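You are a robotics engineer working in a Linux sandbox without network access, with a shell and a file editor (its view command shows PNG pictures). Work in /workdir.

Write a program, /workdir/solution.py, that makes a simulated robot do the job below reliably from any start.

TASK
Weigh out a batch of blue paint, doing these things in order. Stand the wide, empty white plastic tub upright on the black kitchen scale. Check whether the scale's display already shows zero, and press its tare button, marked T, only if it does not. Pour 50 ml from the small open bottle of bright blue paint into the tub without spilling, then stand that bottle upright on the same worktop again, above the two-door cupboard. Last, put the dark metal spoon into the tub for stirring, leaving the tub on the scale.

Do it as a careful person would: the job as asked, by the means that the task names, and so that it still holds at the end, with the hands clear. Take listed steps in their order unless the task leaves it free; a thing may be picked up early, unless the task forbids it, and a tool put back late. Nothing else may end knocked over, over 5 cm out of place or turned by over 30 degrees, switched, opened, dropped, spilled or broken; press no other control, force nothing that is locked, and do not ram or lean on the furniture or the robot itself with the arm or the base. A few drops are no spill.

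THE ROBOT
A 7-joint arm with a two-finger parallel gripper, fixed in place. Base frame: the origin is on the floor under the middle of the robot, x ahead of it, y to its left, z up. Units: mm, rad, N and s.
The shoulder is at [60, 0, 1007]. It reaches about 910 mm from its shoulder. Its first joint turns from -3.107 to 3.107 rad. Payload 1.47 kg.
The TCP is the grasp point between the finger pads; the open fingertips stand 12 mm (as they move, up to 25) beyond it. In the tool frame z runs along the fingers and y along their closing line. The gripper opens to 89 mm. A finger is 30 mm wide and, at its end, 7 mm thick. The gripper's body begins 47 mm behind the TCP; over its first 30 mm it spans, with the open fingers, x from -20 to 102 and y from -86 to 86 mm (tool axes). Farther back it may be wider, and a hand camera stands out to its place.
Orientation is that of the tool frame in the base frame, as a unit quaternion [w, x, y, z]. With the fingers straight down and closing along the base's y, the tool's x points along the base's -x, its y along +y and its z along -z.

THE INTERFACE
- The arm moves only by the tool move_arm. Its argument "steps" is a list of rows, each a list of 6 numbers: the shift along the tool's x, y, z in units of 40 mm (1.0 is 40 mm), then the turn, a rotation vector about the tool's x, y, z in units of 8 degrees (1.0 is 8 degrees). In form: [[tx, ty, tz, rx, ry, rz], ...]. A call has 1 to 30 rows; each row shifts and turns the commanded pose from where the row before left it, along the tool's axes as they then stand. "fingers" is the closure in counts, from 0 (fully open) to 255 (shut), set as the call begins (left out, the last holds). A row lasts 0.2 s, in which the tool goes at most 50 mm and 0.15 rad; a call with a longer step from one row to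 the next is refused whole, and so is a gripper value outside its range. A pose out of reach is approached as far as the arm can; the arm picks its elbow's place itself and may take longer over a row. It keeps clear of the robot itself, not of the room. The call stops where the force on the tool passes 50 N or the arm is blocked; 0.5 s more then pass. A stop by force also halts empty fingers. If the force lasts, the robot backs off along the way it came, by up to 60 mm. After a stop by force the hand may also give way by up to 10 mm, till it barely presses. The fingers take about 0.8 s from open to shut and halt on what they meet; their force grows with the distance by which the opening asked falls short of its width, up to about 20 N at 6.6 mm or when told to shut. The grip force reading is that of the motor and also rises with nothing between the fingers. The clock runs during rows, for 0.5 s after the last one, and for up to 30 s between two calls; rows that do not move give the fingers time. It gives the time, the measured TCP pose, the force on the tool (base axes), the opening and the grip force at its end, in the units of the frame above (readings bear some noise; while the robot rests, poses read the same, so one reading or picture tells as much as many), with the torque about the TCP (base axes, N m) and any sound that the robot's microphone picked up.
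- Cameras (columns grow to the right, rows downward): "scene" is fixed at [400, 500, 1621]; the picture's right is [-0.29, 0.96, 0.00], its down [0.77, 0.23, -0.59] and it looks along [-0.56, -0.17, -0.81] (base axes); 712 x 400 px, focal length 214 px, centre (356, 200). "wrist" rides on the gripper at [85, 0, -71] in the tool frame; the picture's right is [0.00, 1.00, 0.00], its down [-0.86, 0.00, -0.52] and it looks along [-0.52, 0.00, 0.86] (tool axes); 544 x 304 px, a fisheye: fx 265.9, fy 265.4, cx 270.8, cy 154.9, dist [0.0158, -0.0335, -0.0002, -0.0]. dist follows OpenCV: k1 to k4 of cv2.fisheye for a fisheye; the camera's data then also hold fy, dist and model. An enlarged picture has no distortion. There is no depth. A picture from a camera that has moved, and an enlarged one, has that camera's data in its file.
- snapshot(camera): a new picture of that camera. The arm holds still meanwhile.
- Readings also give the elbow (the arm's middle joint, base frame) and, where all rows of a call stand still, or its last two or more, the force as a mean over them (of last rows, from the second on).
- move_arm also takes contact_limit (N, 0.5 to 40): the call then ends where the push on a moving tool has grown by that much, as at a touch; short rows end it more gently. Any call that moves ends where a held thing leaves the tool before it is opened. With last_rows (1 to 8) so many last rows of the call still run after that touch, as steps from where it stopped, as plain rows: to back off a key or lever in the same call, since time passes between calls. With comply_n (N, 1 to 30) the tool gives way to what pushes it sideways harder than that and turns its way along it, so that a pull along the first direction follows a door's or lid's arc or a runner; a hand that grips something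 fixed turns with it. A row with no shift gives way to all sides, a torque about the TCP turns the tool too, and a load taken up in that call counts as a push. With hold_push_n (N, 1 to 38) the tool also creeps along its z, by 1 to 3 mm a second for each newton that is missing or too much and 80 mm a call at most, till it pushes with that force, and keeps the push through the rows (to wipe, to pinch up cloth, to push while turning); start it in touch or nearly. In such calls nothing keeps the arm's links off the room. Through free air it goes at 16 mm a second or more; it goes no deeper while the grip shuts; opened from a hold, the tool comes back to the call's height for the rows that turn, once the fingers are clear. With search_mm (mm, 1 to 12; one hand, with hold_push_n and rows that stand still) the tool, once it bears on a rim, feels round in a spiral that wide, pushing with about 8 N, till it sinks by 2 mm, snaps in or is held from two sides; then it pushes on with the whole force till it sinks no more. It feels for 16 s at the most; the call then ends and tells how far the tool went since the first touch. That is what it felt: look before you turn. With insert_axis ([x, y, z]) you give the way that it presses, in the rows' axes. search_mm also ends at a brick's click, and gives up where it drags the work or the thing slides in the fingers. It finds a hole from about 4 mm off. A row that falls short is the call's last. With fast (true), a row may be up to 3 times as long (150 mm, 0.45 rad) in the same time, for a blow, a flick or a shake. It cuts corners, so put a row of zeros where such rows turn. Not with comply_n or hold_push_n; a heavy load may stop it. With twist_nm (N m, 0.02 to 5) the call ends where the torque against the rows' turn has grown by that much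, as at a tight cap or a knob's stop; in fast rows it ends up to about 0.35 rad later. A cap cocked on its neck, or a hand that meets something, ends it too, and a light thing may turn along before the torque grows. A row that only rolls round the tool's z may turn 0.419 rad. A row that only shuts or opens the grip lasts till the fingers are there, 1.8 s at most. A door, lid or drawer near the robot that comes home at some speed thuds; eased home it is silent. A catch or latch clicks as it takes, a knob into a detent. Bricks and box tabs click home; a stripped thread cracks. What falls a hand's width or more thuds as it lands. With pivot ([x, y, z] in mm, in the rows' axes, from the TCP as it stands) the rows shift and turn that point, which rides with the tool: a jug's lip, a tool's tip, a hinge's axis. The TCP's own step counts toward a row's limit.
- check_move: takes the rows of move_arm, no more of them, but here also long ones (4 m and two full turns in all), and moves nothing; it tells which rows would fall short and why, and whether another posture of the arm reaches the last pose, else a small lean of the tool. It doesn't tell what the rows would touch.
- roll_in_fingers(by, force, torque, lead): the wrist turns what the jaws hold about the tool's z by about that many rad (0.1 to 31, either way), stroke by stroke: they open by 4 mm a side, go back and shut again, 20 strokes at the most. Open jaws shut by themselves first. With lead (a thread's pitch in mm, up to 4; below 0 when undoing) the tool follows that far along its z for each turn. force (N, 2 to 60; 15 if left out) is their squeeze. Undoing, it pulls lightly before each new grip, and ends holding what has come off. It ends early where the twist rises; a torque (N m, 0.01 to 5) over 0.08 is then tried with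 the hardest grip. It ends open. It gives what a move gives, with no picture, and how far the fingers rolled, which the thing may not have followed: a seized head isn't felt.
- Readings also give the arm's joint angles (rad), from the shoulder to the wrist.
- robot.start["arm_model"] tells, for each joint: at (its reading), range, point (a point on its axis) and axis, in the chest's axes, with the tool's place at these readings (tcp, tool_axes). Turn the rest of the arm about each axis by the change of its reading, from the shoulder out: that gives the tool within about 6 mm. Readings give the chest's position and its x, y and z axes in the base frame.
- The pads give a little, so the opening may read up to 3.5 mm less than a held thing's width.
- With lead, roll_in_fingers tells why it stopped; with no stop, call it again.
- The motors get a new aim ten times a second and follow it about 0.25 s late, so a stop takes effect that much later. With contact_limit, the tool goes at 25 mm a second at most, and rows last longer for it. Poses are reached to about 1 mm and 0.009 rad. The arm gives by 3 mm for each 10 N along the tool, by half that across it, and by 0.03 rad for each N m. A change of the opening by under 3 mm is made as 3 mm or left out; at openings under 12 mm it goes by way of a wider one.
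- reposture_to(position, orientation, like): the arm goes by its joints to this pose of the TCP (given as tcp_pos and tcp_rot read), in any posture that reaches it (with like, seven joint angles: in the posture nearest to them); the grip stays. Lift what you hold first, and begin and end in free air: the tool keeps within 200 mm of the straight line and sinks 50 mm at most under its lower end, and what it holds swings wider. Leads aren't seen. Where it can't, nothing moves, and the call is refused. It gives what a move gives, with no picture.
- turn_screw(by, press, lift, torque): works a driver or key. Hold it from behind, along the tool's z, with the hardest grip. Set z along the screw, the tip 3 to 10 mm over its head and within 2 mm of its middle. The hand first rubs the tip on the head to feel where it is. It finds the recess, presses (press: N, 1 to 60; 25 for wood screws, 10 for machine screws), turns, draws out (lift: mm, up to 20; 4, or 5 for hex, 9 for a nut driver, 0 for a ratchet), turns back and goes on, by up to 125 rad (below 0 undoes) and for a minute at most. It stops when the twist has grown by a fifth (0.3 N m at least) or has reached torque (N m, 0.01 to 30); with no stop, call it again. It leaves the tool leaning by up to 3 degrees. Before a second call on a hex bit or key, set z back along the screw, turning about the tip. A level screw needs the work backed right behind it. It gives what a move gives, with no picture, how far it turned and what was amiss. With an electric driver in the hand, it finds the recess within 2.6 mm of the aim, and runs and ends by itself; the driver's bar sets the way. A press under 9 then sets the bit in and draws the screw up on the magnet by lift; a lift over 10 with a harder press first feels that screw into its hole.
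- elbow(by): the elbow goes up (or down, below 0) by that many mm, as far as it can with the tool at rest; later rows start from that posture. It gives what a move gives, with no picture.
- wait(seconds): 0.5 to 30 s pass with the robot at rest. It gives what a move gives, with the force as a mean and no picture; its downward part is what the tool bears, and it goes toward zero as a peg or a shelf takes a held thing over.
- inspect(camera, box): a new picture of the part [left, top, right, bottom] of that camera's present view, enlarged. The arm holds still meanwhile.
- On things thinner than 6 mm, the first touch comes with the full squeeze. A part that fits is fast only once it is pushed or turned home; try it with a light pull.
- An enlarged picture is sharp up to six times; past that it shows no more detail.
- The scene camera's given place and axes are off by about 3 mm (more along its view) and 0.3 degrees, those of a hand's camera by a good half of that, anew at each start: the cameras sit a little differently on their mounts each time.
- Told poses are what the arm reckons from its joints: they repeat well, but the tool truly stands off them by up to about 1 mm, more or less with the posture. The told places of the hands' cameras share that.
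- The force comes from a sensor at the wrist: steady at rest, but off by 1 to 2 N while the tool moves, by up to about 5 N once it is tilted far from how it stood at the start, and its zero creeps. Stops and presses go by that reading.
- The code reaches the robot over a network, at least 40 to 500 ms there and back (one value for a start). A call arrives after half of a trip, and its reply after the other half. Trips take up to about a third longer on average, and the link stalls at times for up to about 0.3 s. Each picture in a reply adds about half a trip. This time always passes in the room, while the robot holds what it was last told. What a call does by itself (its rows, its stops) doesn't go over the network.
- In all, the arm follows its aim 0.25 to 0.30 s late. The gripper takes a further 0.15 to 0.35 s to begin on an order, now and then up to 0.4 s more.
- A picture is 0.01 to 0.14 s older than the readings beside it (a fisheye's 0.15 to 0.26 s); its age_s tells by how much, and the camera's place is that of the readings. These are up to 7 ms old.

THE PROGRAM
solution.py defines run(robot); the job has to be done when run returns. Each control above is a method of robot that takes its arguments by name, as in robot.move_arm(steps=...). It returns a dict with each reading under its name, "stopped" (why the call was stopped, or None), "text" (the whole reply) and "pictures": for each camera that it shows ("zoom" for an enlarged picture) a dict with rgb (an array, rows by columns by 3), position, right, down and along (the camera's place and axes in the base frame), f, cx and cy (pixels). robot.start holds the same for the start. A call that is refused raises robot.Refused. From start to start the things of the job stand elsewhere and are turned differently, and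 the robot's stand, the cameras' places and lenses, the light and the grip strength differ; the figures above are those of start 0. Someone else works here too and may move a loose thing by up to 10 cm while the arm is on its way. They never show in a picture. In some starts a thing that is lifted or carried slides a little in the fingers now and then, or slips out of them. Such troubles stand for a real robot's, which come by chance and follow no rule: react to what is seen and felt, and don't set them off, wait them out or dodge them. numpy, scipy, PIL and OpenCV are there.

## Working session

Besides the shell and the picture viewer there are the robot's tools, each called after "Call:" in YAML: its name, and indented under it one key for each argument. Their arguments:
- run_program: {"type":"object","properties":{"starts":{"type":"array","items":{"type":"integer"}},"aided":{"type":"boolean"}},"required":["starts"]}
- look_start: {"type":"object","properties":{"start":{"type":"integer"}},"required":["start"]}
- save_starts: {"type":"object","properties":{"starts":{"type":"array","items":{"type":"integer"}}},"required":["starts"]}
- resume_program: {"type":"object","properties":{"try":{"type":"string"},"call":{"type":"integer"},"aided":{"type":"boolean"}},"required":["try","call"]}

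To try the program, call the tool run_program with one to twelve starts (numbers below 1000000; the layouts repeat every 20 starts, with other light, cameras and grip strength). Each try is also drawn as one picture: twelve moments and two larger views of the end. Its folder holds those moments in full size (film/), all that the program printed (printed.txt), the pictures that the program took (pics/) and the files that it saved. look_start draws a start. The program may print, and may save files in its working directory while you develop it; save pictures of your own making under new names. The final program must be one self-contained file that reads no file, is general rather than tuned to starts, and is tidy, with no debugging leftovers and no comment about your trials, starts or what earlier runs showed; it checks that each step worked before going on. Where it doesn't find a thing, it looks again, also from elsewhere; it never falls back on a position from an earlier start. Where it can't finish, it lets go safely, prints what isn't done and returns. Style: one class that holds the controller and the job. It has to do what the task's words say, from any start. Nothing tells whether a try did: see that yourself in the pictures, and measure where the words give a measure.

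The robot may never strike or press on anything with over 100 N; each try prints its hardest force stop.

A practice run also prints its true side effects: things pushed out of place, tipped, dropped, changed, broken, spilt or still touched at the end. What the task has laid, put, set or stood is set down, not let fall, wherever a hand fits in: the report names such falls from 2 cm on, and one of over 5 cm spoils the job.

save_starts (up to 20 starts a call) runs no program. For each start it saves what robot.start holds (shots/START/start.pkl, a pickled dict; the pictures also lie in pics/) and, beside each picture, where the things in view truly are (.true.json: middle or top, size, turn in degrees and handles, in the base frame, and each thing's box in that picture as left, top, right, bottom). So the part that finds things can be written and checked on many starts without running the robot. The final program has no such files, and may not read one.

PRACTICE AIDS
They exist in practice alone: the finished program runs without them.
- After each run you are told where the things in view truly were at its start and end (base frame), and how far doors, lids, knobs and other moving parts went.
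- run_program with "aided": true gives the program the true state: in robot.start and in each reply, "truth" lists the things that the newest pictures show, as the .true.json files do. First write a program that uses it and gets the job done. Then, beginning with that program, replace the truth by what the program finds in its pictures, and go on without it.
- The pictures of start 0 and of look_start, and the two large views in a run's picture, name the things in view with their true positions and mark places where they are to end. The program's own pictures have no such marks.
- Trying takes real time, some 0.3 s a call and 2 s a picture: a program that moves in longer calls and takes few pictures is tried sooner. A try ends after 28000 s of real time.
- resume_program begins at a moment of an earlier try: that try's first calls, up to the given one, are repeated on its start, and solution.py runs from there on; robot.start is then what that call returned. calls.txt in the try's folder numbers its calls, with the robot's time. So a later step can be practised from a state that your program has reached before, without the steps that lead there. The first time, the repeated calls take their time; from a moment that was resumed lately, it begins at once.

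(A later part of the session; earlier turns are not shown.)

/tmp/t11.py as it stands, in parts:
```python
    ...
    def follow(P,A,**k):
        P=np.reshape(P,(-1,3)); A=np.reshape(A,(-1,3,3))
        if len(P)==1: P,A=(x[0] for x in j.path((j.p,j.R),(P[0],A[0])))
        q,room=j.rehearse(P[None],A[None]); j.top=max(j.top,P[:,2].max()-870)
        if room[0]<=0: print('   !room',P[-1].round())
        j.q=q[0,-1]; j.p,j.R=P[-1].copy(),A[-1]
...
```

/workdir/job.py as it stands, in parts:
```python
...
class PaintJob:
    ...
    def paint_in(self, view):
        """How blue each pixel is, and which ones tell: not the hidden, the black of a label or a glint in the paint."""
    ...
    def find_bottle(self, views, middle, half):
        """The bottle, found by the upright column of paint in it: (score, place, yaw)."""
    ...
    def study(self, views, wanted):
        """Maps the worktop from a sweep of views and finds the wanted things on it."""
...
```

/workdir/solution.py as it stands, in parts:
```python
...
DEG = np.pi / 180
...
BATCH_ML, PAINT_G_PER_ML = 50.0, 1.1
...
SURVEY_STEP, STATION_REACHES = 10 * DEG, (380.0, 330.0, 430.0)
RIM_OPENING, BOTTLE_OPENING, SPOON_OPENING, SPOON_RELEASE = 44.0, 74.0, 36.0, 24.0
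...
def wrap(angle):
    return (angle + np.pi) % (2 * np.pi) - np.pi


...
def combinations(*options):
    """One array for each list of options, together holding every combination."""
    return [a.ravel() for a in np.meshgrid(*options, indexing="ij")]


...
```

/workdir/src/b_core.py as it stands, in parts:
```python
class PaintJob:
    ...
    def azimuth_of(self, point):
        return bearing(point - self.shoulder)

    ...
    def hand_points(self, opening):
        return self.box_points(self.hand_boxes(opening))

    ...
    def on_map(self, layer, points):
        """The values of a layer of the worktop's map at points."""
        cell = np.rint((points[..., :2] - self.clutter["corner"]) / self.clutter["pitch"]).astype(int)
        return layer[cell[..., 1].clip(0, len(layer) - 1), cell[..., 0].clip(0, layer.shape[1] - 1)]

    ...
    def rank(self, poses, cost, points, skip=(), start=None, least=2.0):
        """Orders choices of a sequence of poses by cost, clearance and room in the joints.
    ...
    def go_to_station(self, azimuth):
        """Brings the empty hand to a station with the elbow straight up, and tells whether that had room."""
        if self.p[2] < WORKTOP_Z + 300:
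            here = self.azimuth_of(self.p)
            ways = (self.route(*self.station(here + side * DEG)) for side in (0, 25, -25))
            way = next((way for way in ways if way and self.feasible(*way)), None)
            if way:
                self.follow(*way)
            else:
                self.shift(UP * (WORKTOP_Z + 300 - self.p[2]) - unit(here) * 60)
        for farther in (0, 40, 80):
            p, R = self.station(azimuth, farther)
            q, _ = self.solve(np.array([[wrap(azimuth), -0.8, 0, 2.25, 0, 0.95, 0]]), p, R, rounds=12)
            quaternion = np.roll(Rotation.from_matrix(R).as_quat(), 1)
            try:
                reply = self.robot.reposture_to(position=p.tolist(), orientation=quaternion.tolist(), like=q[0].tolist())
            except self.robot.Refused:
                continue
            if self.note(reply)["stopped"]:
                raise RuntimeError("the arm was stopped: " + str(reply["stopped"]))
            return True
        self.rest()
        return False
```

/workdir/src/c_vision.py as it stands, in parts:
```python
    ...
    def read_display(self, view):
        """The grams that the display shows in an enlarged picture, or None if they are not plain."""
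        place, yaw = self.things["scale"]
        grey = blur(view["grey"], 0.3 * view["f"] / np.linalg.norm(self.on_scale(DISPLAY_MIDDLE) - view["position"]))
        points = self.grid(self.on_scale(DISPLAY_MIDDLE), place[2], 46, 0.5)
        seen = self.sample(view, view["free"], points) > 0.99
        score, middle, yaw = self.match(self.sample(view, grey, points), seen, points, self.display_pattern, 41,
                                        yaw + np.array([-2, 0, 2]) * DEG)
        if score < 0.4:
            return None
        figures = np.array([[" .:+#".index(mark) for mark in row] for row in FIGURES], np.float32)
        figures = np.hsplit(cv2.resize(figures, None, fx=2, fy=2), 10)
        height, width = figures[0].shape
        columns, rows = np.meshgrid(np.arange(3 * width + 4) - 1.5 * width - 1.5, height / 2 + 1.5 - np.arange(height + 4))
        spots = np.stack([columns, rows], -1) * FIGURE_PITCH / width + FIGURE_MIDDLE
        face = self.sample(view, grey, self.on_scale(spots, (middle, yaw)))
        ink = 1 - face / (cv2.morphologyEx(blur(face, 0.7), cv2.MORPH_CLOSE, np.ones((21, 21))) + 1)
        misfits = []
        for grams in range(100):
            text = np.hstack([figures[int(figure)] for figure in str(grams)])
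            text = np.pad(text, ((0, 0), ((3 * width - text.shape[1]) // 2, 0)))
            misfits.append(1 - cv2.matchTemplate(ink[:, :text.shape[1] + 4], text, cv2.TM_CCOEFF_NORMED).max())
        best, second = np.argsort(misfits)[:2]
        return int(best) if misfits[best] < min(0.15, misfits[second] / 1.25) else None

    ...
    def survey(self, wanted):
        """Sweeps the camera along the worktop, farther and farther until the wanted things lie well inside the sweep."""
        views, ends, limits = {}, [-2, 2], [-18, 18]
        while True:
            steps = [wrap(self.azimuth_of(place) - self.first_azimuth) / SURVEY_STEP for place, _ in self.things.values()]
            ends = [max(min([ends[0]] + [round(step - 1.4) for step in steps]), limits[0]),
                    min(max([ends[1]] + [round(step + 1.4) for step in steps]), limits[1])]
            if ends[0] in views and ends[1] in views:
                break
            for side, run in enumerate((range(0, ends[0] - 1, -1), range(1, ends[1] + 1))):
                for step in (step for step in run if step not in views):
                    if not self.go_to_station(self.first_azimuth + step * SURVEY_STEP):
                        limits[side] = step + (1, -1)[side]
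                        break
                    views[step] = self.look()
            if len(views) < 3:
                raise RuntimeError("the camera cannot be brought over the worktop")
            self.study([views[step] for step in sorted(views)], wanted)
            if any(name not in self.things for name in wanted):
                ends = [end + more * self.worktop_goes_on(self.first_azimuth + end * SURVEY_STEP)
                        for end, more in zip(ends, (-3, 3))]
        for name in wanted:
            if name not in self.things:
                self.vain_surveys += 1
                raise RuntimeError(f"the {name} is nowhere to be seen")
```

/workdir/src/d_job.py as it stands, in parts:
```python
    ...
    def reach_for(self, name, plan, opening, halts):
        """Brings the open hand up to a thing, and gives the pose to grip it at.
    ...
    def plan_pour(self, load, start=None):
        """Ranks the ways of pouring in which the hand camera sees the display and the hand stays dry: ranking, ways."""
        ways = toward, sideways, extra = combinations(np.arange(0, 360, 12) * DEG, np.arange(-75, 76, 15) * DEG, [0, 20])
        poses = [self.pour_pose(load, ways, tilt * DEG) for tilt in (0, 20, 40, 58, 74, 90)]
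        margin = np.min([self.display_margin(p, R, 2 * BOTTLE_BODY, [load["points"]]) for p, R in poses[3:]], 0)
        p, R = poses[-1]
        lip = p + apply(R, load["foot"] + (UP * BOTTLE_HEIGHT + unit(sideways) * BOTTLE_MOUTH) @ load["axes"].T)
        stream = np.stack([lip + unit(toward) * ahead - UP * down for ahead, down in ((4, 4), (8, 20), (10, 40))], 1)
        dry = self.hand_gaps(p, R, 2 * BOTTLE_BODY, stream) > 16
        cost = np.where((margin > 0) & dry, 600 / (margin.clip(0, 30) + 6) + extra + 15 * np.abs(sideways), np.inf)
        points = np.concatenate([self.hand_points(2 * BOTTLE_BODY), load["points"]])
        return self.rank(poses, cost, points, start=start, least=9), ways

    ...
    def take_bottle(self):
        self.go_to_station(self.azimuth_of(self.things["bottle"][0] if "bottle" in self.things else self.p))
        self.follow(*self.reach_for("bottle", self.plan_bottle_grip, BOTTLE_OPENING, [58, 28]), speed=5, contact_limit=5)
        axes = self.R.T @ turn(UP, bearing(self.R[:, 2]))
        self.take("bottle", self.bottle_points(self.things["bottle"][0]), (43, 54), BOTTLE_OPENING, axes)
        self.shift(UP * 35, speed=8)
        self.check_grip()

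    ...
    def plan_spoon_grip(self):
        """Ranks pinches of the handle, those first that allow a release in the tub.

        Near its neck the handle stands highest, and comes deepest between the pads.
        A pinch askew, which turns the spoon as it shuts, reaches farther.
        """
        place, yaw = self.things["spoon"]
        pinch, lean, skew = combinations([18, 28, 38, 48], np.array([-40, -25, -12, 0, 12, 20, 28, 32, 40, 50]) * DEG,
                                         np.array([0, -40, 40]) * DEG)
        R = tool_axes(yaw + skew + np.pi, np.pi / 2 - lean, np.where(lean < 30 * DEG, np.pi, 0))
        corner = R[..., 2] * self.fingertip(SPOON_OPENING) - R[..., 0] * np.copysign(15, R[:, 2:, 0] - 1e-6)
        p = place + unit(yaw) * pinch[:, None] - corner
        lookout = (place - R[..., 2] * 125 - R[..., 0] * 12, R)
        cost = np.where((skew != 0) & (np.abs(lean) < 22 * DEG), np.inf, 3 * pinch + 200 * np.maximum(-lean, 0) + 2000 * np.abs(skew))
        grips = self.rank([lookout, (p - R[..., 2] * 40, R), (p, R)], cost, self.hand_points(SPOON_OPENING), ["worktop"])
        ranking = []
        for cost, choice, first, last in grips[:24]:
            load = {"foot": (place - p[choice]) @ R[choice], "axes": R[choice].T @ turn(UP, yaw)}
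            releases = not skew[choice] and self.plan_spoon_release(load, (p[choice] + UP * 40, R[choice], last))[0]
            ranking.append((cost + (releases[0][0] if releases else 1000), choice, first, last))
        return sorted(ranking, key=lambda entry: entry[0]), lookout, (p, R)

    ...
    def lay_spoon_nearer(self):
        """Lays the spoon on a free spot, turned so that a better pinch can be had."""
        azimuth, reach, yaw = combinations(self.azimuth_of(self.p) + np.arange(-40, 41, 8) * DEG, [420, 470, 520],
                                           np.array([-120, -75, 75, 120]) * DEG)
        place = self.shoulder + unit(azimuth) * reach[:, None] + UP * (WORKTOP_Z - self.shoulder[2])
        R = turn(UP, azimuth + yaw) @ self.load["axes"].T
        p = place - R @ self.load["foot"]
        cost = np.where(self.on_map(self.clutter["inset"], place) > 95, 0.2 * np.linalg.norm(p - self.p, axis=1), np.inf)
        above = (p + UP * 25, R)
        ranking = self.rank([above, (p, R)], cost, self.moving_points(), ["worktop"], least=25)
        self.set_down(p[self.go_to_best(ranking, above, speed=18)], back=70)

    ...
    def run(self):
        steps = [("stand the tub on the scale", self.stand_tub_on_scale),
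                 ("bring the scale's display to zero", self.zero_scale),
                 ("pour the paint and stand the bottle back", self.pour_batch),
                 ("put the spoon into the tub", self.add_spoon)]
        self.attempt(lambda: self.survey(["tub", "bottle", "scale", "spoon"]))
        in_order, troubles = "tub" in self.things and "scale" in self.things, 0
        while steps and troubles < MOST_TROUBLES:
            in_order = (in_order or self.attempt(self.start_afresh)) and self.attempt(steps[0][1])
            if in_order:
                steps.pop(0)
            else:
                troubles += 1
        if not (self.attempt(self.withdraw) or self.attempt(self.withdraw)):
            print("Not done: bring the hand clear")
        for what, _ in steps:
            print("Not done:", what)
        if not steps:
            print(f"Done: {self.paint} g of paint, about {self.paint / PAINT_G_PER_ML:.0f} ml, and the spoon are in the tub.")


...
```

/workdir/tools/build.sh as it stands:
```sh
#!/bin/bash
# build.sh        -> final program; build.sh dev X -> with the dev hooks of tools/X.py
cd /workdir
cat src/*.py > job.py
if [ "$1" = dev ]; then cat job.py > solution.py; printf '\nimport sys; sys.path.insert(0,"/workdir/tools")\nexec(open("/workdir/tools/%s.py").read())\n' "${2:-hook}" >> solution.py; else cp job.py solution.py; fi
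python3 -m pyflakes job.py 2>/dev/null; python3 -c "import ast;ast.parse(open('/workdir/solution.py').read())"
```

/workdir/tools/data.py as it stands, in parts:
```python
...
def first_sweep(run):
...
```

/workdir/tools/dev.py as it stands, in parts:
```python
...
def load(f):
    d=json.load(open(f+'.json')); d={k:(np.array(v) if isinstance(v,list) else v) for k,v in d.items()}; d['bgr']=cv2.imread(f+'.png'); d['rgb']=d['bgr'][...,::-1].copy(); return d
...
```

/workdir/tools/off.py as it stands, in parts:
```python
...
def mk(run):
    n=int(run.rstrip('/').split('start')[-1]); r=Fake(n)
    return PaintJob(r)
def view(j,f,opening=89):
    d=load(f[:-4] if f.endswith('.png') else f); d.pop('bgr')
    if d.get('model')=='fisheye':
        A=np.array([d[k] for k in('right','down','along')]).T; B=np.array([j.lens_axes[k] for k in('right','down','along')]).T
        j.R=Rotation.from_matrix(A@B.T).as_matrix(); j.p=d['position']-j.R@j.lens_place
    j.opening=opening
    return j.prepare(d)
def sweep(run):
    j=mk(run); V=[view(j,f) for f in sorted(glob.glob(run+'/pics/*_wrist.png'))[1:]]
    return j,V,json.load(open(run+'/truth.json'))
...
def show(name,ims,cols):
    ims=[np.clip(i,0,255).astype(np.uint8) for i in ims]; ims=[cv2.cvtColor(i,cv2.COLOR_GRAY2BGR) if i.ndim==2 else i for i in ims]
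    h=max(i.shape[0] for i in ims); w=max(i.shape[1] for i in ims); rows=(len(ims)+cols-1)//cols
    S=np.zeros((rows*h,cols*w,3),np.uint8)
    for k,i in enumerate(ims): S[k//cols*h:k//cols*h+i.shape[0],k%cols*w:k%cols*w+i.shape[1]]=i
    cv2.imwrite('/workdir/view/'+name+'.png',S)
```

```bash
cd /workdir && python3 - <<'E'
def sub(f,a,b):
    s=open(f).read(); assert s.count(a)==1,(f,a,s.count(a)); open(f,'w').write(s.replace(a,b))
sub('src/b_core.py','''                reply = self.robot.reposture_to(position=p.tolist(), orientation=quaternion.tolist(), like=q[0].tolist())
''','''                reply = self.robot.reposture_to(position=p.tolist(), orientation=quaternion.tolist(),
                                                like=q[0].tolist())
''')
sub('src/c_vision.py','''        columns, rows = np.meshgrid(np.arange(3 * width + 4) - 1.5 * width - 1.5, height / 2 + 1.5 - np.arange(height + 4))
''','''        columns, rows = np.meshgrid(np.arange(3 * width + 4) - 1.5 * width - 1.5,
                                    height / 2 + 1.5 - np.arange(height + 4))
''')
sub('src/c_vision.py','''"""Sweeps the camera along the worktop, farther and farther until the wanted things lie well inside the sweep."""''','''"""Sweeps the camera ever farther along the worktop, until the wanted things lie well inside the sweep."""''')
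sub('src/c_vision.py','''            steps = [wrap(self.azimuth_of(place) - self.first_azimuth) / SURVEY_STEP for place, _ in self.things.values()]
''','''            steps = [wrap(self.azimuth_of(place) - self.first_azimuth) / SURVEY_STEP
                     for place, _ in self.things.values()]
''')
sub('src/d_job.py','''        ways = toward, sideways, extra = combinations(np.arange(0, 360, 12) * DEG, np.arange(-75, 76, 15) * DEG, [0, 20])
''','''        ways = combinations(np.arange(0, 360, 12) * DEG, np.arange(-75, 76, 15) * DEG, [0, 20])
        toward, sideways, extra = ways
''')
sub('src/d_job.py','''        self.follow(*self.reach_for("bottle", self.plan_bottle_grip, BOTTLE_OPENING, [58, 28]), speed=5, contact_limit=5)
''','''        grip = self.reach_for("bottle", self.plan_bottle_grip, BOTTLE_OPENING, [58, 28])
        self.follow(*grip, speed=5, contact_limit=5)
''')
sub('src/d_job.py','''        cost = np.where((skew != 0) & (np.abs(lean) < 22 * DEG), np.inf, 3 * pinch + 200 * np.maximum(-lean, 0) + 2000 * np.abs(skew))
        grips = self.rank([lookout, (p - R[..., 2] * 40, R), (p, R)], cost, self.hand_points(SPOON_OPENING), ["worktop"])
''','''        cost = 3 * pinch + 200 * np.maximum(-lean, 0) + 2000 * np.abs(skew)
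        cost[(skew != 0) & (np.abs(lean) < 22 * DEG)] = np.inf
        poses = [lookout, (p - R[..., 2] * 40, R), (p, R)]
        grips = self.rank(poses, cost, self.hand_points(SPOON_OPENING), ["worktop"])
''')
sub('src/d_job.py','''        cost = np.where(self.on_map(self.clutter["inset"], place) > 95, 0.2 * np.linalg.norm(p - self.p, axis=1), np.inf)
''','''        cost = 0.2 * np.linalg.norm(p - self.p, axis=1)
        cost[self.on_map(self.clutter["inset"], place) <= 95] = np.inf
''')
sub('src/d_job.py','''            print(f"Done: {self.paint} g of paint, about {self.paint / PAINT_G_PER_ML:.0f} ml, and the spoon are in the tub.")
''','''            print(f"Done: the tub holds {self.paint} g of paint ({self.paint / PAINT_G_PER_ML:.0f} ml) and the spoon.")
''')
E
tools/build.sh; awk 'length>120{print FILENAME": "FNR": "length}' src/*.py; tail -5 solution.py; ./py /tmp/t11.py | head -8
```

```text
            print(f"Done: the tub holds {self.paint} g of paint ({self.paint / PAINT_G_PER_ML:.0f} ml) and the spoon.")


def run(robot):
    PaintJob(robot).run()
20 r495 yaw-116 | lean 50 skew 0 u 18 | hang 40 | top 360 4.0s
21 r597 yaw -93 | lean 40 skew 0 u 18 | hang 80 | top 360 4.3s
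22 r424 yaw  17 | lean 28 skew 0 u 28 | hang 60 | top 360 4.1s
23 r517 yaw 172 | lean 32 skew 0 u 18 | hang 60 | top 360 3.3s
24 r493 yaw -60 | lean 28 skew 0 u 28 | hang 80 | top 360 5.0s
25 r644 yaw  13 | lean 0 skew 0 u 18 | LAID r520 | lean 32 skew 0 u 18 | hang 80 | top 360 5.5s
26 r518 yaw -46 | lean 28 skew 0 u 28 | hang 80 | top 360 4.0s
27 r393 yaw -38 | lean 28 skew 0 u 28 | hang 60 | top 360 5.5s
```

Call:
run_program:
  starts: [100,101,102,103,104,105,106,107,109,110,111,112]
  aided: false

```text
start 100: the program ran to its end; ended at 411 s after 265 calls; force stops 0; side effects: none; picture: runs/021_start100/film.png
truly, at the start (base frame, mm): rinse tub middle [296.0, 346.0, 930.0], turned -66.0 degrees; kitchen scale pan top [213.0, 619.0, 888.0], turned -45.0 degrees; kitchen scale tare button middle [178.0, 506.0, 889.0], slid to -0.0 (shut 0.0, open 2.0); cyan paint bottle middle [366.0, 462.0, 930.0], turned -11.0 degrees; paint cupboard worktop top [480.0, 380.0, 870.0], turned -45.0 degrees; old spoon middle [548.0, 85.0, 873.0], turned -106.0 degrees; white nozzle tip middle [497.0, 521.0, 1077.0], turned -45.0 degrees; white nozzle cap middle [497.0, 521.0, 1053.0], turned -45.0 degrees
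truly, at the end (base frame, mm): rinse tub middle [213.0, 619.0, 948.0], turned -65.0 degrees; kitchen scale pan top [213.0, 619.0, 888.0], turned -45.0 degrees; kitchen scale tare button middle [178.0, 506.0, 889.0], slid to -0.0 (shut 0.0, open 2.0); cyan paint bottle middle [366.0, 463.0, 930.0], turned -10.0 degrees; paint cupboard worktop top [480.0, 380.0, 870.0], turned -45.0 degrees; old spoon middle [205.0, 647.0, 956.0], turned 107.0 degrees; kitchen scale middle [200.0, 606.0, 879.0], turned -45.0 degrees; mixing cup middle [-7.0, 672.0, 917.0], turned 45.0 degrees
truly, parts that move: kitchen scale tare button slides from 0 (shut) to 2 (open) mm: -0 at the start, -0 to 1.7 on the way, -0 at the end
Done: the tub holds 57 g of paint (52 ml) and the spoon.

start 101: the program ran to its end; ended at 477 s after 245 calls; force stops 0; side effects: none; picture: runs/021_start101/film.png
truly, at the start (base frame, mm): rinse tub middle [202.0, 395.0, 930.0], turned 38.0 degrees; kitchen scale pan top [287.0, 615.0, 888.0], turned -45.0 degrees; kitchen scale tare button middle [253.0, 503.0, 889.0], slid to -0.0 (shut 0.0, open 2.0); cyan paint bottle middle [475.0, 102.0, 930.0], turned 103.0 degrees; paint cupboard worktop top [480.0, 450.0, 870.0], turned -45.0 degrees; old spoon middle [647.0, 108.0, 873.0], turned -83.0 degrees; white nozzle cap middle [571.0, 517.0, 1053.0], turned -45.0 degrees
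truly, at the end (base frame, mm): rinse tub middle [290.0, 619.0, 948.0], turned 37.0 degrees; kitchen scale pan top [287.0, 615.0, 888.0], turned -45.0 degrees; kitchen scale tare button middle [253.0, 503.0, 889.0], slid to -0.0 (shut 0.0, open 2.0); cyan paint bottle middle [476.0, 102.0, 930.0], turned 102.0 degrees; paint cupboard worktop top [480.0, 450.0, 870.0], turned -45.0 degrees; old spoon middle [305.0, 632.0, 951.0], turned 46.0 degrees; kitchen scale middle [274.0, 602.0, 879.0], turned -45.0 degrees
truly, parts that move: kitchen scale tare button slides from 0 (shut) to 2 (open) mm: -0 at the start, -0 to 1.6 on the way, -0 at the end
Done: the tub holds 54 g of paint (49 ml) and the spoon.

start 102: the program ran to its end; ended at 444 s after 243 calls; force stops 0; side effects: none; picture: runs/021_start102/film.png
truly, at the start (base frame, mm): rinse tub middle [194.0, 416.0, 930.0], turned 46.0 degrees; kitchen scale pan top [260.0, 643.0, 888.0], turned -45.0 degrees; kitchen scale tare button middle [225.0, 530.0, 889.0], slid to -0.0 (shut 0.0, open 2.0); cyan paint bottle middle [404.0, 566.0, 930.0], turned -94.0 degrees; paint cupboard worktop top [480.0, 450.0, 870.0], turned -45.0 degrees; old spoon middle [437.0, 194.0, 873.0], turned 44.0 degrees
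truly, at the end (base frame, mm): rinse tub middle [260.0, 640.0, 948.0], turned 59.0 degrees; kitchen scale pan top [260.0, 643.0, 888.0], turned -45.0 degrees; kitchen scale tare button middle [225.0, 530.0, 889.0], slid to -0.0 (shut 0.0, open 2.0); cyan paint bottle middle [404.0, 566.0, 930.0], turned -95.0 degrees; paint cupboard worktop top [480.0, 450.0, 870.0], turned -45.0 degrees; old spoon middle [272.0, 653.0, 951.0], turned 45.0 degrees
truly, parts that move: kitchen scale tare button slides from 0 (shut) to 2 (open) mm: -0 at the start, -0 to 1.6 on the way, -0 at the end
Done: the tub holds 54 g of paint (49 ml) and the spoon.

start 103: the program ran to its end; ended at 454 s after 277 calls; force stops 0; side effects: none; picture: runs/021_start103/film.png
truly, at the start (base frame, mm): rinse tub middle [362.0, 402.0, 930.0], turned 159.0 degrees; kitchen scale pan top [251.0, 580.0, 888.0], turned -45.0 degrees; kitchen scale tare button middle [216.0, 468.0, 889.0], slid to -0.0 (shut 0.0, open 2.0); cyan paint bottle middle [255.0, 240.0, 930.0], turned 57.0 degrees; paint cupboard worktop top [445.0, 415.0, 870.0], turned -45.0 degrees; old spoon middle [517.0, 242.0, 873.0], turned -160.0 degrees
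truly, at the end (base frame, mm): rinse tub middle [250.0, 585.0, 948.0], turned -139.0 degrees; kitchen scale pan top [251.0, 580.0, 888.0], turned -45.0 degrees; kitchen scale tare button middle [216.0, 468.0, 889.0], slid to -0.0 (shut 0.0, open 2.0); cyan paint bottle middle [255.0, 240.0, 930.0], turned 61.0 degrees; paint cupboard worktop top [445.0, 415.0, 870.0], turned -45.0 degrees; old spoon middle [240.0, 603.0, 951.0], turned 120.0 degrees; kitchen scale middle [238.0, 568.0, 879.0], turned -45.0 degrees
truly, parts that move: kitchen scale tare button slides from 0 (shut) to 2 (open) mm: -0 at the start, -0 to 1.6 on the way, -0 at the end
Done: the tub holds 55 g of paint (50 ml) and the spoon.

start 104: the program ran to its end; ended at 988 s after 743 calls; force stops 0; side effects: bottle cyan tipped; spilled 85 ml or g; something was spilt; picture: runs/021_start104/film.png
truly, at the start (base frame, mm): rinse tub middle [513.0, 181.0, 930.0], turned 116.0 degrees; kitchen scale pan top [405.0, 356.0, 888.0], turned -45.0 degrees; kitchen scale tare button middle [370.0, 244.0, 889.0], slid to -0.0 (shut 0.0, open 2.0); cyan paint bottle middle [689.0, 66.0, 930.0], turned 34.0 degrees; paint cupboard worktop top [445.0, 344.0, 870.0], turned -45.0 degrees; old spoon middle [548.0, -70.0, 873.0], turned -68.0 degrees
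truly, at the end (base frame, mm): rinse tub middle [404.0, 359.0, 948.0], turned 115.0 degrees; kitchen scale pan top [405.0, 356.0, 888.0], turned -45.0 degrees; kitchen scale tare button middle [370.0, 244.0, 889.0], slid to -0.0 (shut 0.0, open 2.0); cyan paint bottle middle [650.0, 136.0, 894.0], turned 29.0 degrees; paint cupboard worktop top [445.0, 344.0, 870.0], turned -45.0 degrees; old spoon middle [548.0, -70.0, 873.0], turned -68.0 degrees; mixing cup middle [-42.0, 636.0, 917.0], turned 45.0 degrees
truly, parts that move: kitchen scale tare button slides from 0 (shut) to 2 (open) mm: -0 at the start, -0 to 1.7 on the way, -0 at the end
Trouble: the bottle is nowhere to be seen
Trouble: the bottle is nowhere to be seen
Trouble: the bottle is nowhere to be seen
Trouble: the bottle is nowhere to be seen
Trouble: the bottle is nowhere to be seen
Trouble: the bottle is nowhere to be seen
Trouble: the bottle is nowhere to be seen
Trouble: the bottle is nowhere to be seen
Not done: pour the paint and stand the bottle back
Not done: put the spoon into the tub

start 105: the program ran to its end; ended at 443 s after 296 calls; force stops 0; side effects: none; picture: runs/021_start105/film.png
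truly, at the start (base frame, mm): rinse tub middle [442.0, 350.0, 930.0], turned -141.0 degrees; kitchen scale pan top [316.0, 515.0, 888.0], turned -45.0 degrees; kitchen scale tare button middle [282.0, 403.0, 889.0], slid to -0.0 (shut 0.0, open 2.0); cyan paint bottle middle [574.0, 264.0, 930.0], turned -32.0 degrees; paint cupboard worktop top [445.0, 415.0, 870.0], turned -45.0 degrees; old spoon middle [690.0, 132.0, 873.0], turned 25.0 degrees; kitchen scale middle [303.0, 503.0, 879.0], turned -45.0 degrees
truly, at the end (base frame, mm): rinse tub middle [320.0, 515.0, 948.0], turned -140.0 degrees; kitchen scale pan top [316.0, 515.0, 888.0], turned -45.0 degrees; kitchen scale tare button middle [282.0, 403.0, 889.0], slid to -0.0 (shut 0.0, open 2.0); cyan paint bottle middle [574.0, 265.0, 930.0], turned -32.0 degrees; paint cupboard worktop top [445.0, 415.0, 870.0], turned -45.0 degrees; old spoon middle [341.0, 511.0, 951.0], turned -15.0 degrees; kitchen scale middle [303.0, 503.0, 879.0], turned -45.0 degrees
truly, parts that move: kitchen scale tare button slides from 0 (shut) to 2 (open) mm: -0 at the start, -0 to 1.6 on the way, -0 at the end
Done: the tub holds 56 g of paint (51 ml) and the spoon.

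start 106: the program ran to its end; ended at 337 s after 250 calls; force stops 0; side effects: none; picture: runs/021_start106/film.png
truly, at the start (base frame, mm): rinse tub middle [309.0, 517.0, 930.0], turned 13.0 degrees; kitchen scale pan top [173.0, 659.0, 888.0], turned -45.0 degrees; kitchen scale tare button middle [138.0, 547.0, 889.0], slid to -0.0 (shut 0.0, open 2.0); cyan paint bottle middle [257.0, 313.0, 930.0], turned -67.0 degrees; paint cupboard worktop top [445.0, 415.0, 870.0], turned -45.0 degrees; old spoon middle [541.0, 191.0, 873.0], turned -24.0 degrees
truly, at the end (base frame, mm): rinse tub middle [175.0, 657.0, 948.0], turned 15.0 degrees; kitchen scale pan top [173.0, 659.0, 888.0], turned -45.0 degrees; kitchen scale tare button middle [138.0, 547.0, 889.0], slid to -0.0 (shut 0.0, open 2.0); cyan paint bottle middle [259.0, 313.0, 930.0], turned -67.0 degrees; paint cupboard worktop top [445.0, 415.0, 870.0], turned -45.0 degrees; old spoon middle [171.0, 675.0, 950.0], turned 105.0 degrees; white nozzle tip middle [457.0, 561.0, 1077.0], turned -45.0 degrees; kitchen scale middle [160.0, 646.0, 879.0], turned -45.0 degrees
truly, parts that move: kitchen scale tare button slides from 0 (shut) to 2 (open) mm: -0 at the start, -0 to 1.6 on the way, -0 at the end
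Done: the tub holds 54 g of paint (49 ml) and the spoon.

start 107: the program ran to its end; ended at 450 s after 257 calls; force stops 0; side effects: none; picture: runs/021_start107/film.png
truly, at the start (base frame, mm): rinse tub middle [450.0, -115.0, 930.0], turned -102.0 degrees; kitchen scale pan top [538.0, 66.0, 888.0], turned -90.0 degrees; kitchen scale tare button middle [434.0, 11.0, 889.0], slid to -0.0 (shut 0.0, open 2.0); cyan paint bottle middle [425.0, -387.0, 930.0], turned 4.0 degrees; paint cupboard worktop top [558.0, -21.0, 870.0], turned -90.0 degrees; old spoon middle [291.0, -318.0, 873.0], turned -92.0 degrees; kitchen scale middle [520.0, 66.0, 879.0], turned -90.0 degrees; white nozzle cap middle [670.0, -204.0, 1053.0], turned -90.0 degrees
truly, at the end (base frame, mm): rinse tub middle [540.0, 64.0, 948.0], turned -100.0 degrees; kitchen scale pan top [538.0, 66.0, 888.0], turned -90.0 degrees; kitchen scale tare button middle [434.0, 11.0, 889.0], slid to -0.0 (shut 0.0, open 2.0); cyan paint bottle middle [426.0, -387.0, 930.0], turned 9.0 degrees; paint cupboard worktop top [558.0, -21.0, 870.0], turned -90.0 degrees; old spoon middle [547.0, 43.0, 952.0], turned -74.0 degrees; kitchen scale middle [520.0, 66.0, 879.0], turned -90.0 degrees; white nozzle tip middle [670.0, -204.0, 1077.0], turned -90.0 degrees; white nozzle cap middle [670.0, -204.0, 1053.0], turned -90.0 degrees; white squeeze bottle middle [670.0, -204.0, 955.0], turned -90.0 degrees
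truly, parts that move: kitchen scale tare button slides from 0 (shut) to 2 (open) mm: -0 at the start, -0 to 1.7 on the way, -0 at the end
Done: the tub holds 54 g of paint (49 ml) and the spoon.

start 109: the program ran to its end; ended at 419 s after 295 calls; force stops 0; side effects: none; picture: runs/021_start109/film.png
truly, at the start (base frame, mm): rinse tub middle [257.0, 369.0, 930.0], turned -123.0 degrees; kitchen scale pan top [217.0, 571.0, 888.0], turned -45.0 degrees; cyan paint bottle middle [363.0, 504.0, 930.0], turned -54.0 degrees; paint cupboard worktop top [445.0, 486.0, 870.0], turned -45.0 degrees; old spoon middle [495.0, 246.0, 873.0], turned -117.0 degrees; white nozzle tip middle [501.0, 473.0, 1077.0], turned -45.0 degrees; white nozzle cap middle [501.0, 473.0, 1053.0], turned -45.0 degrees; white squeeze bottle middle [501.0, 473.0, 955.0], turned -45.0 degrees; white paint bottle middle [629.0, 430.0, 945.0], turned -45.0 degrees; cyan bottle cap middle [672.0, 318.0, 885.0], turned 45.0 degrees
truly, at the end (base frame, mm): rinse tub middle [215.0, 570.0, 948.0], turned -122.0 degrees; kitchen scale pan top [217.0, 571.0, 888.0], turned -45.0 degrees; kitchen scale tare button middle [183.0, 458.0, 889.0], slid to -0.0 (shut 0.0, open 2.0); cyan paint bottle middle [363.0, 505.0, 930.0], turned -54.0 degrees; paint cupboard worktop top [445.0, 486.0, 870.0], turned -45.0 degrees; old spoon middle [212.0, 589.0, 951.0], turned 106.0 degrees; kitchen scale middle [204.0, 558.0, 879.0], turned -45.0 degrees
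truly, parts that move: kitchen scale tare button slides from 0 (shut) to 2 (open) mm: -0 at the start, -0 to 1.6 on the way, -0 at the end; left paint cupboard door turns from 0 (shut) to 108 (open) degrees: 0 at the start, 0 to 0 on the way, 0 at the end
Trouble: there is no clear way for the arm
Done: the tub holds 54 g of paint (49 ml) and the spoon.

start 110: the program ran to its end; ended at 343 s after 247 calls; force stops 0; side effects: none; picture: runs/021_start110/film.png
truly, at the start (base frame, mm): rinse tub middle [316.0, 450.0, 930.0], turned -40.0 degrees; kitchen scale pan top [215.0, 687.0, 888.0], turned -45.0 degrees; kitchen scale tare button middle [180.0, 575.0, 889.0], slid to -0.0 (shut 0.0, open 2.0); cyan paint bottle middle [498.0, 221.0, 930.0], turned -159.0 degrees; paint cupboard worktop top [480.0, 450.0, 870.0], turned -45.0 degrees; old spoon middle [192.0, 358.0, 873.0], turned -38.0 degrees
truly, at the end (base frame, mm): rinse tub middle [215.0, 692.0, 948.0], turned -26.0 degrees; kitchen scale pan top [215.0, 687.0, 888.0], turned -45.0 degrees; kitchen scale tare button middle [180.0, 575.0, 889.0], slid to -0.0 (shut 0.0, open 2.0); cyan paint bottle middle [499.0, 221.0, 930.0], turned -159.0 degrees; paint cupboard worktop top [480.0, 450.0, 870.0], turned -45.0 degrees; old spoon middle [221.0, 709.0, 950.0], turned 76.0 degrees
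truly, parts that move: kitchen scale tare button slides from 0 (shut) to 2 (open) mm: -0 at the start, -0 to 1.6 on the way, -0 at the end
Done: the tub holds 55 g of paint (50 ml) and the spoon.

start 111: the program ran to its end; ended at 334 s after 241 calls; force stops 0; side effects: none; picture: runs/021_start111/film.png
truly, at the start (base frame, mm): rinse tub middle [337.0, 517.0, 930.0], turned 10.0 degrees; kitchen scale pan top [220.0, 682.0, 888.0], turned -45.0 degrees; kitchen scale tare button middle [185.0, 570.0, 889.0], slid to -0.0 (shut 0.0, open 2.0); cyan paint bottle middle [409.0, 372.0, 930.0], turned 153.0 degrees; paint cupboard worktop top [445.0, 486.0, 870.0], turned -45.0 degrees; old spoon middle [509.0, 263.0, 873.0], turned -87.0 degrees; white nozzle tip middle [504.0, 585.0, 1077.0], turned -45.0 degrees; white nozzle cap middle [504.0, 585.0, 1053.0], turned -45.0 degrees
truly, at the end (base frame, mm): rinse tub middle [217.0, 687.0, 948.0], turned 12.0 degrees; kitchen scale pan top [220.0, 682.0, 888.0], turned -45.0 degrees; kitchen scale tare button middle [185.0, 570.0, 889.0], slid to -0.0 (shut 0.0, open 2.0); cyan paint bottle middle [412.0, 373.0, 930.0], turned 152.0 degrees; paint cupboard worktop top [445.0, 486.0, 870.0], turned -45.0 degrees; old spoon middle [224.0, 712.0, 954.0], turned 76.0 degrees
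truly, parts that move: kitchen scale tare button slides from 0 (shut) to 2 (open) mm: -0 at the start, -0 to 1.6 on the way, -0 at the end
Done: the tub holds 55 g of paint (50 ml) and the spoon.

start 112: the program ran to its end; ended at 416 s after 249 calls; force stops 0; side effects: none; picture: runs/021_start112/film.png
truly, at the start (base frame, mm): rinse tub middle [412.0, -203.0, 930.0], turned -122.0 degrees; kitchen scale pan top [538.0, 17.0, 888.0], turned -90.0 degrees; cyan paint bottle middle [665.0, -178.0, 930.0], turned 17.0 degrees; paint cupboard worktop top [558.0, -21.0, 870.0], turned -90.0 degrees; old spoon middle [397.0, -409.0, 872.0], turned -118.0 degrees
truly, at the end (base frame, mm): rinse tub middle [540.0, 10.0, 948.0], turned -124.0 degrees; kitchen scale pan top [538.0, 17.0, 888.0], turned -90.0 degrees; kitchen scale tare button middle [434.0, -38.0, 889.0], slid to -0.0 (shut 0.0, open 2.0); cyan paint bottle middle [666.0, -178.0, 930.0], turned 18.0 degrees; paint cupboard worktop top [558.0, -21.0, 870.0], turned -90.0 degrees; old spoon middle [538.0, -9.0, 951.0], turned -91.0 degrees; kitchen scale middle [520.0, 17.0, 879.0], turned -90.0 degrees; white nozzle tip middle [670.0, -253.0, 1077.0], turned -90.0 degrees; white nozzle cap middle [670.0, -253.0, 1053.0], turned -90.0 degrees
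truly, parts that move: kitchen scale tare button slides from 0 (shut) to 2 (open) mm: -0 at the start, -0 to 1.7 on the way, -0 at the end
Done: the tub holds 56 g of paint (51 ml) and the spoon.
```

View /workdir/runs/021_start104/film.png

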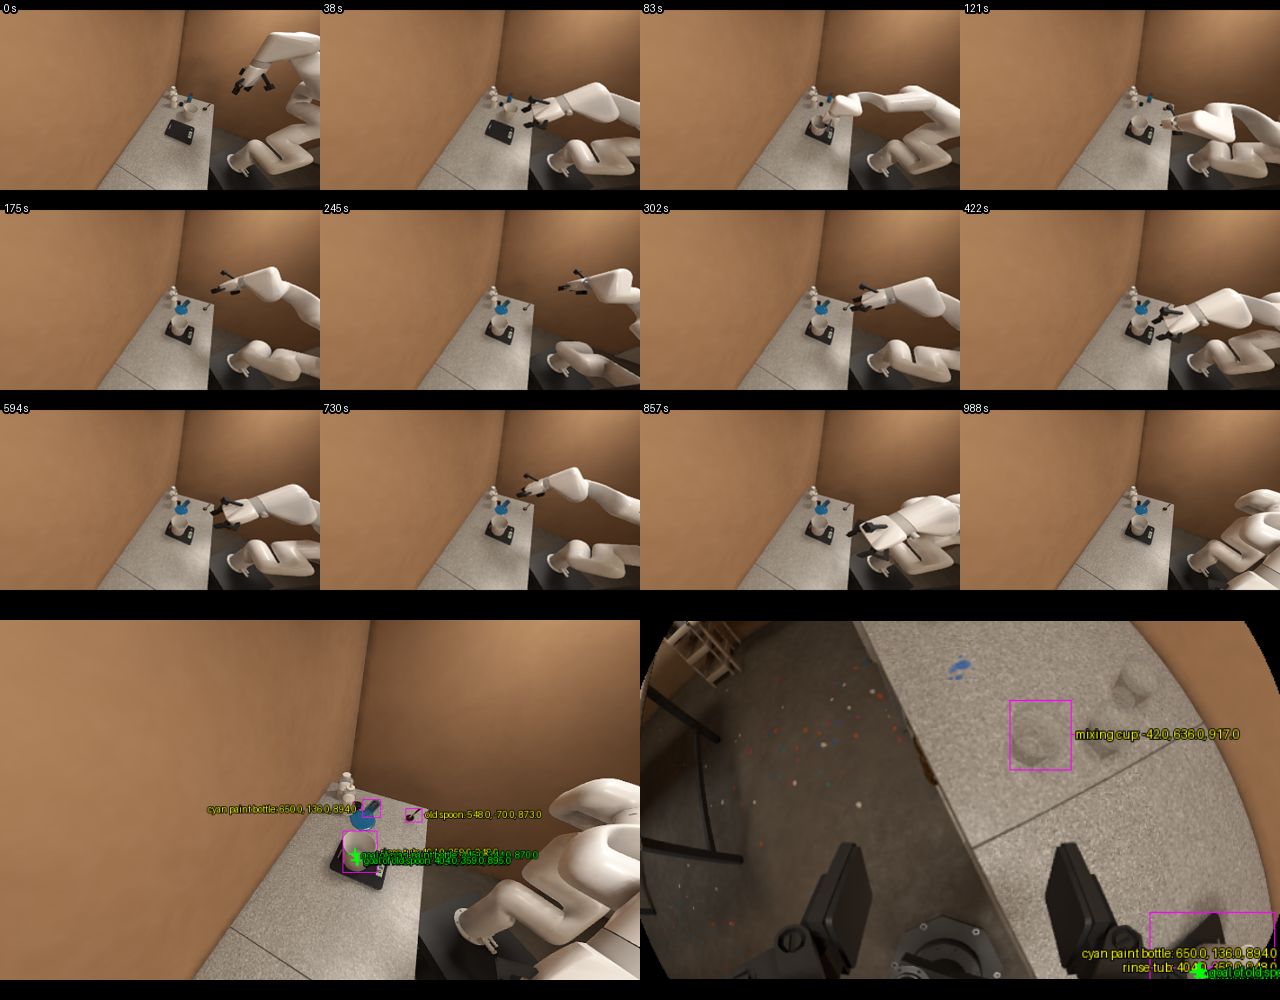

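```bash
cd /workdir; cp solution.py job_021.py; cut -c1-170 runs/021_start104/calls.txt | sed -n 75,135p; ls runs/021_start104/pics | grep png | head -50 | tr '\n' ' '; ls runs/021_start104/film
```

```text
75 128.5 s snapshot
76 129.4 s inspect
77 131.4 s wait
78 131.6 s inspect
79 132.1 s check_move
80 135.7 s move_arm
81 137.9 s reposture_to
82 140.9 s move_arm
83 142.6 s check_move
84 149.0 s move_arm
85 150.2 s wait
86 150.5 s snapshot
87 152.8 s move_arm
88 154.1 s wait
89 154.3 s snapshot
90 156.1 s move_arm
91 157.3 s wait
92 157.6 s snapshot
93 160.5 s move_arm
94 161.8 s check_move
95 164.5 s move_arm
96 165.8 s wait
97 166.0 s snapshot
98 166.5 s check_move
99 173.3 s move_arm
100 175.1 s move_arm
101 176.1 s reposture_to
102 177.3 s wait
103 177.6 s snapshot
104 178.9 s reposture_to
105 180.2 s wait
106 180.4 s snapshot
107 181.8 s reposture_to
108 183.0 s wait
109 183.2 s snapshot
110 184.5 s reposture_to
111 185.8 s wait
112 186.0 s snapshot
113 187.9 s reposture_to
114 189.1 s wait
115 189.3 s snapshot
116 190.7 s reposture_to
117 191.9 s wait
118 192.1 s snapshot
119 193.4 s reposture_to
120 194.7 s wait
121 194.9 s snapshot
122 196.2 s reposture_to
123 197.5 s wait
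124 197.8 s snapshot
125 199.1 s reposture_to
126 200.3 s wait
127 200.6 s snapshot
128 205.5 s reposture_to
129 206.8 s wait
130 207.0 s snapshot
131 208.3 s reposture_to
132 209.6 s wait
133 209.8 s snapshot
134 211.1 s reposture_to
135 212.4 s wait
000_scene.png 000_wrist.png 003_wrist.png 007_wrist.png 011_wrist.png 014_wrist.png 018_wrist.png 022_wrist.png 026_wrist.png 029_wrist.png 033_wrist.png 040_wrist.png 043_wrist.png 053_wrist.png 062_wrist.png 067_wrist.png 068_zoom.png 070_zoom.png 077_wrist.png 086_wrist.png 087_zoom.png 089_zoom.png 094_wrist.png 095_zoom.png 097_zoom.png 107_wrist.png 110_wrist.png 114_wrist.png 120_wrist.png 127_wrist.png 130_wrist.png 133_wrist.png 137_wrist.png 140_wrist.png 143_wrist.png 147_wrist.png 150_wrist.png 153_wrist.png 157_wrist.png 160_wrist.png 163_wrist.png 167_wrist.png 170_wrist.png 180_wrist.png 183_wrist.png 186_wrist.png 190_wrist.png 193_wrist.png 196_wrist.png 199_wrist.png 00_0s.png
01_38s.png
02_83s.png
03_121s.png
04_175s.png
05_245s.png
06_302s.png
07_422s.png
08_594s.png
09_730s.png
10_857s.png
11_988s.png
```

```bash
cd /workdir && ./py - <<'E'
from off import *
fs=['094','107','110','114','120','127']
ims=[]
for f in fs:
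    im=cv2.imread(f'runs/021_start104/pics/{f}_wrist.png'); d=json.load(open(f'runs/021_start104/pics/{f}_wrist.json'))
    j=mk('runs/021_start104'); v=view(j,f'runs/021_start104/pics/{f}_wrist.png',74)
    print(f,j.p.round(1),j.R[:,2].round(2),d.get('age_s'))
    ims.append(im)
show('a',ims,2)
E
```

```text
094 [ 269.   268.7 1113.8] [ 0.48 -0.13 -0.87] 0.158
107 [ 660.3   -2.7 1008.6] [ 0.33  0.75 -0.57] 0.168
110 [668.   23.9 970.7] [ 0.33  0.75 -0.57] 0.159
114 [678.1  45.8 953.5] [ 0.33  0.75 -0.57] 0.156
120 [ 645.2  135.1 1008.8] [ 0.75  0.34 -0.57] 0.16
127 [ 434.8   60.8 1229.6] [ 0.69  0.11 -0.72] 0.162
```

View /workdir/view/a.png

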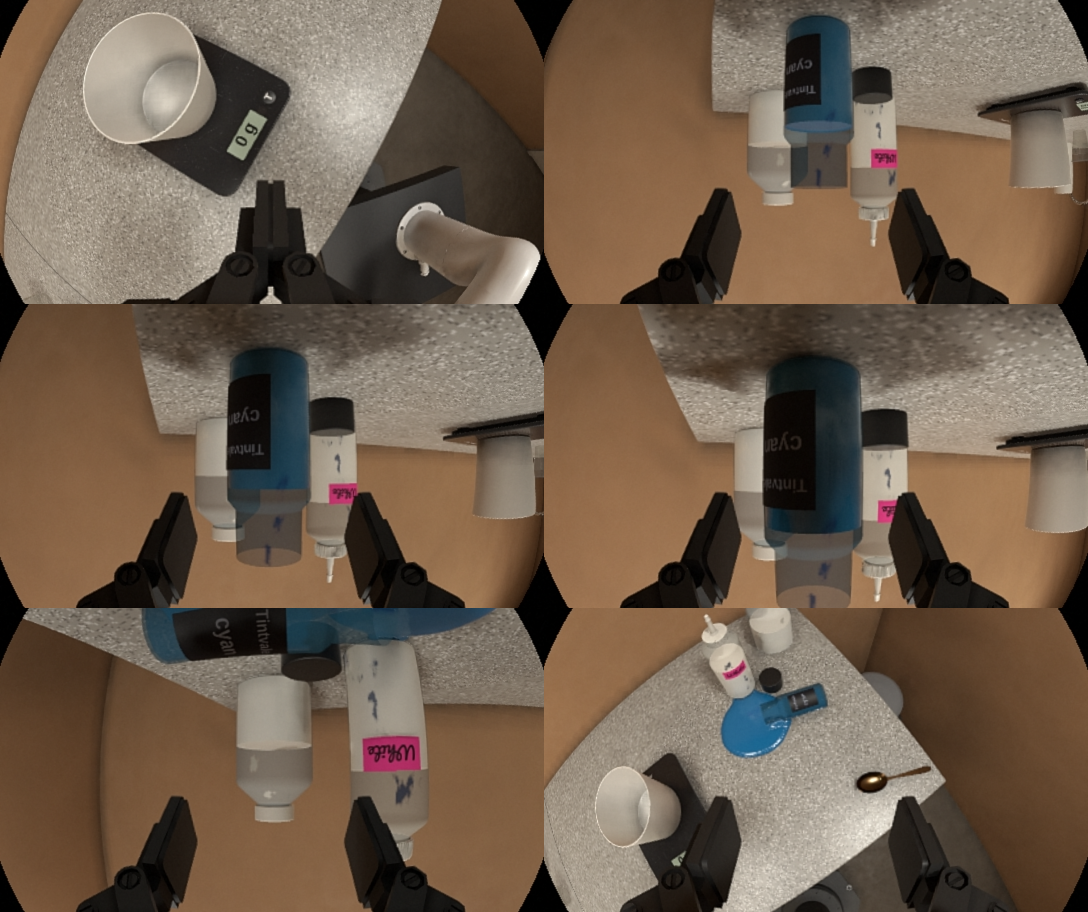

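```bash
cd /workdir && cat > /tmp/u1.py <<'E'
from data import *
run='runs/021_start104'
j,V,T=first_sweep(run); j.study(V,['tub','bottle','scale','spoon']); print({k:(v[0].round(1),round(v[1]/DEG)) for k,v in j.things.items()},j.tint,j.brightness)
j.things['tub']=(j.things['scale'][0],0.)
place=j.things['bottle'][0]; ims=[]
for f in ('107','110','114'):
    v=view(j,f'{run}/pics/{f}_wrist.png',74)
    print(f,j.find_bottle([v],place,120))
    b,m=j.paint_in(v); ims+= [v['rgb'][...,::-1], np.dstack([b*255*m,b*255*m,(1-m)*120])]
show('a',ims,2)
E
./py /tmp/u1.py
```

```text
{'tub': (array([514.4, 182.3, 870. ]), 0), 'bottle': (array([691.4,  66. , 870. ]), 0), 'scale': (array([406. , 357.4, 888. ]), -45), 'spoon': (array([549. , -67.6, 870. ]), -68)} [1.08 1.   0.9 ] 143.33594
107 (0.9707848429679871, array([689.18,  69.12, 870.  ]), 0.0)
110 (0.9796465635299683, array([689.84,  70.56, 870.  ]), 0.0)
114 (0.7142857142857143, array([715.02, 165.6 , 870.  ]), 0.0)
```

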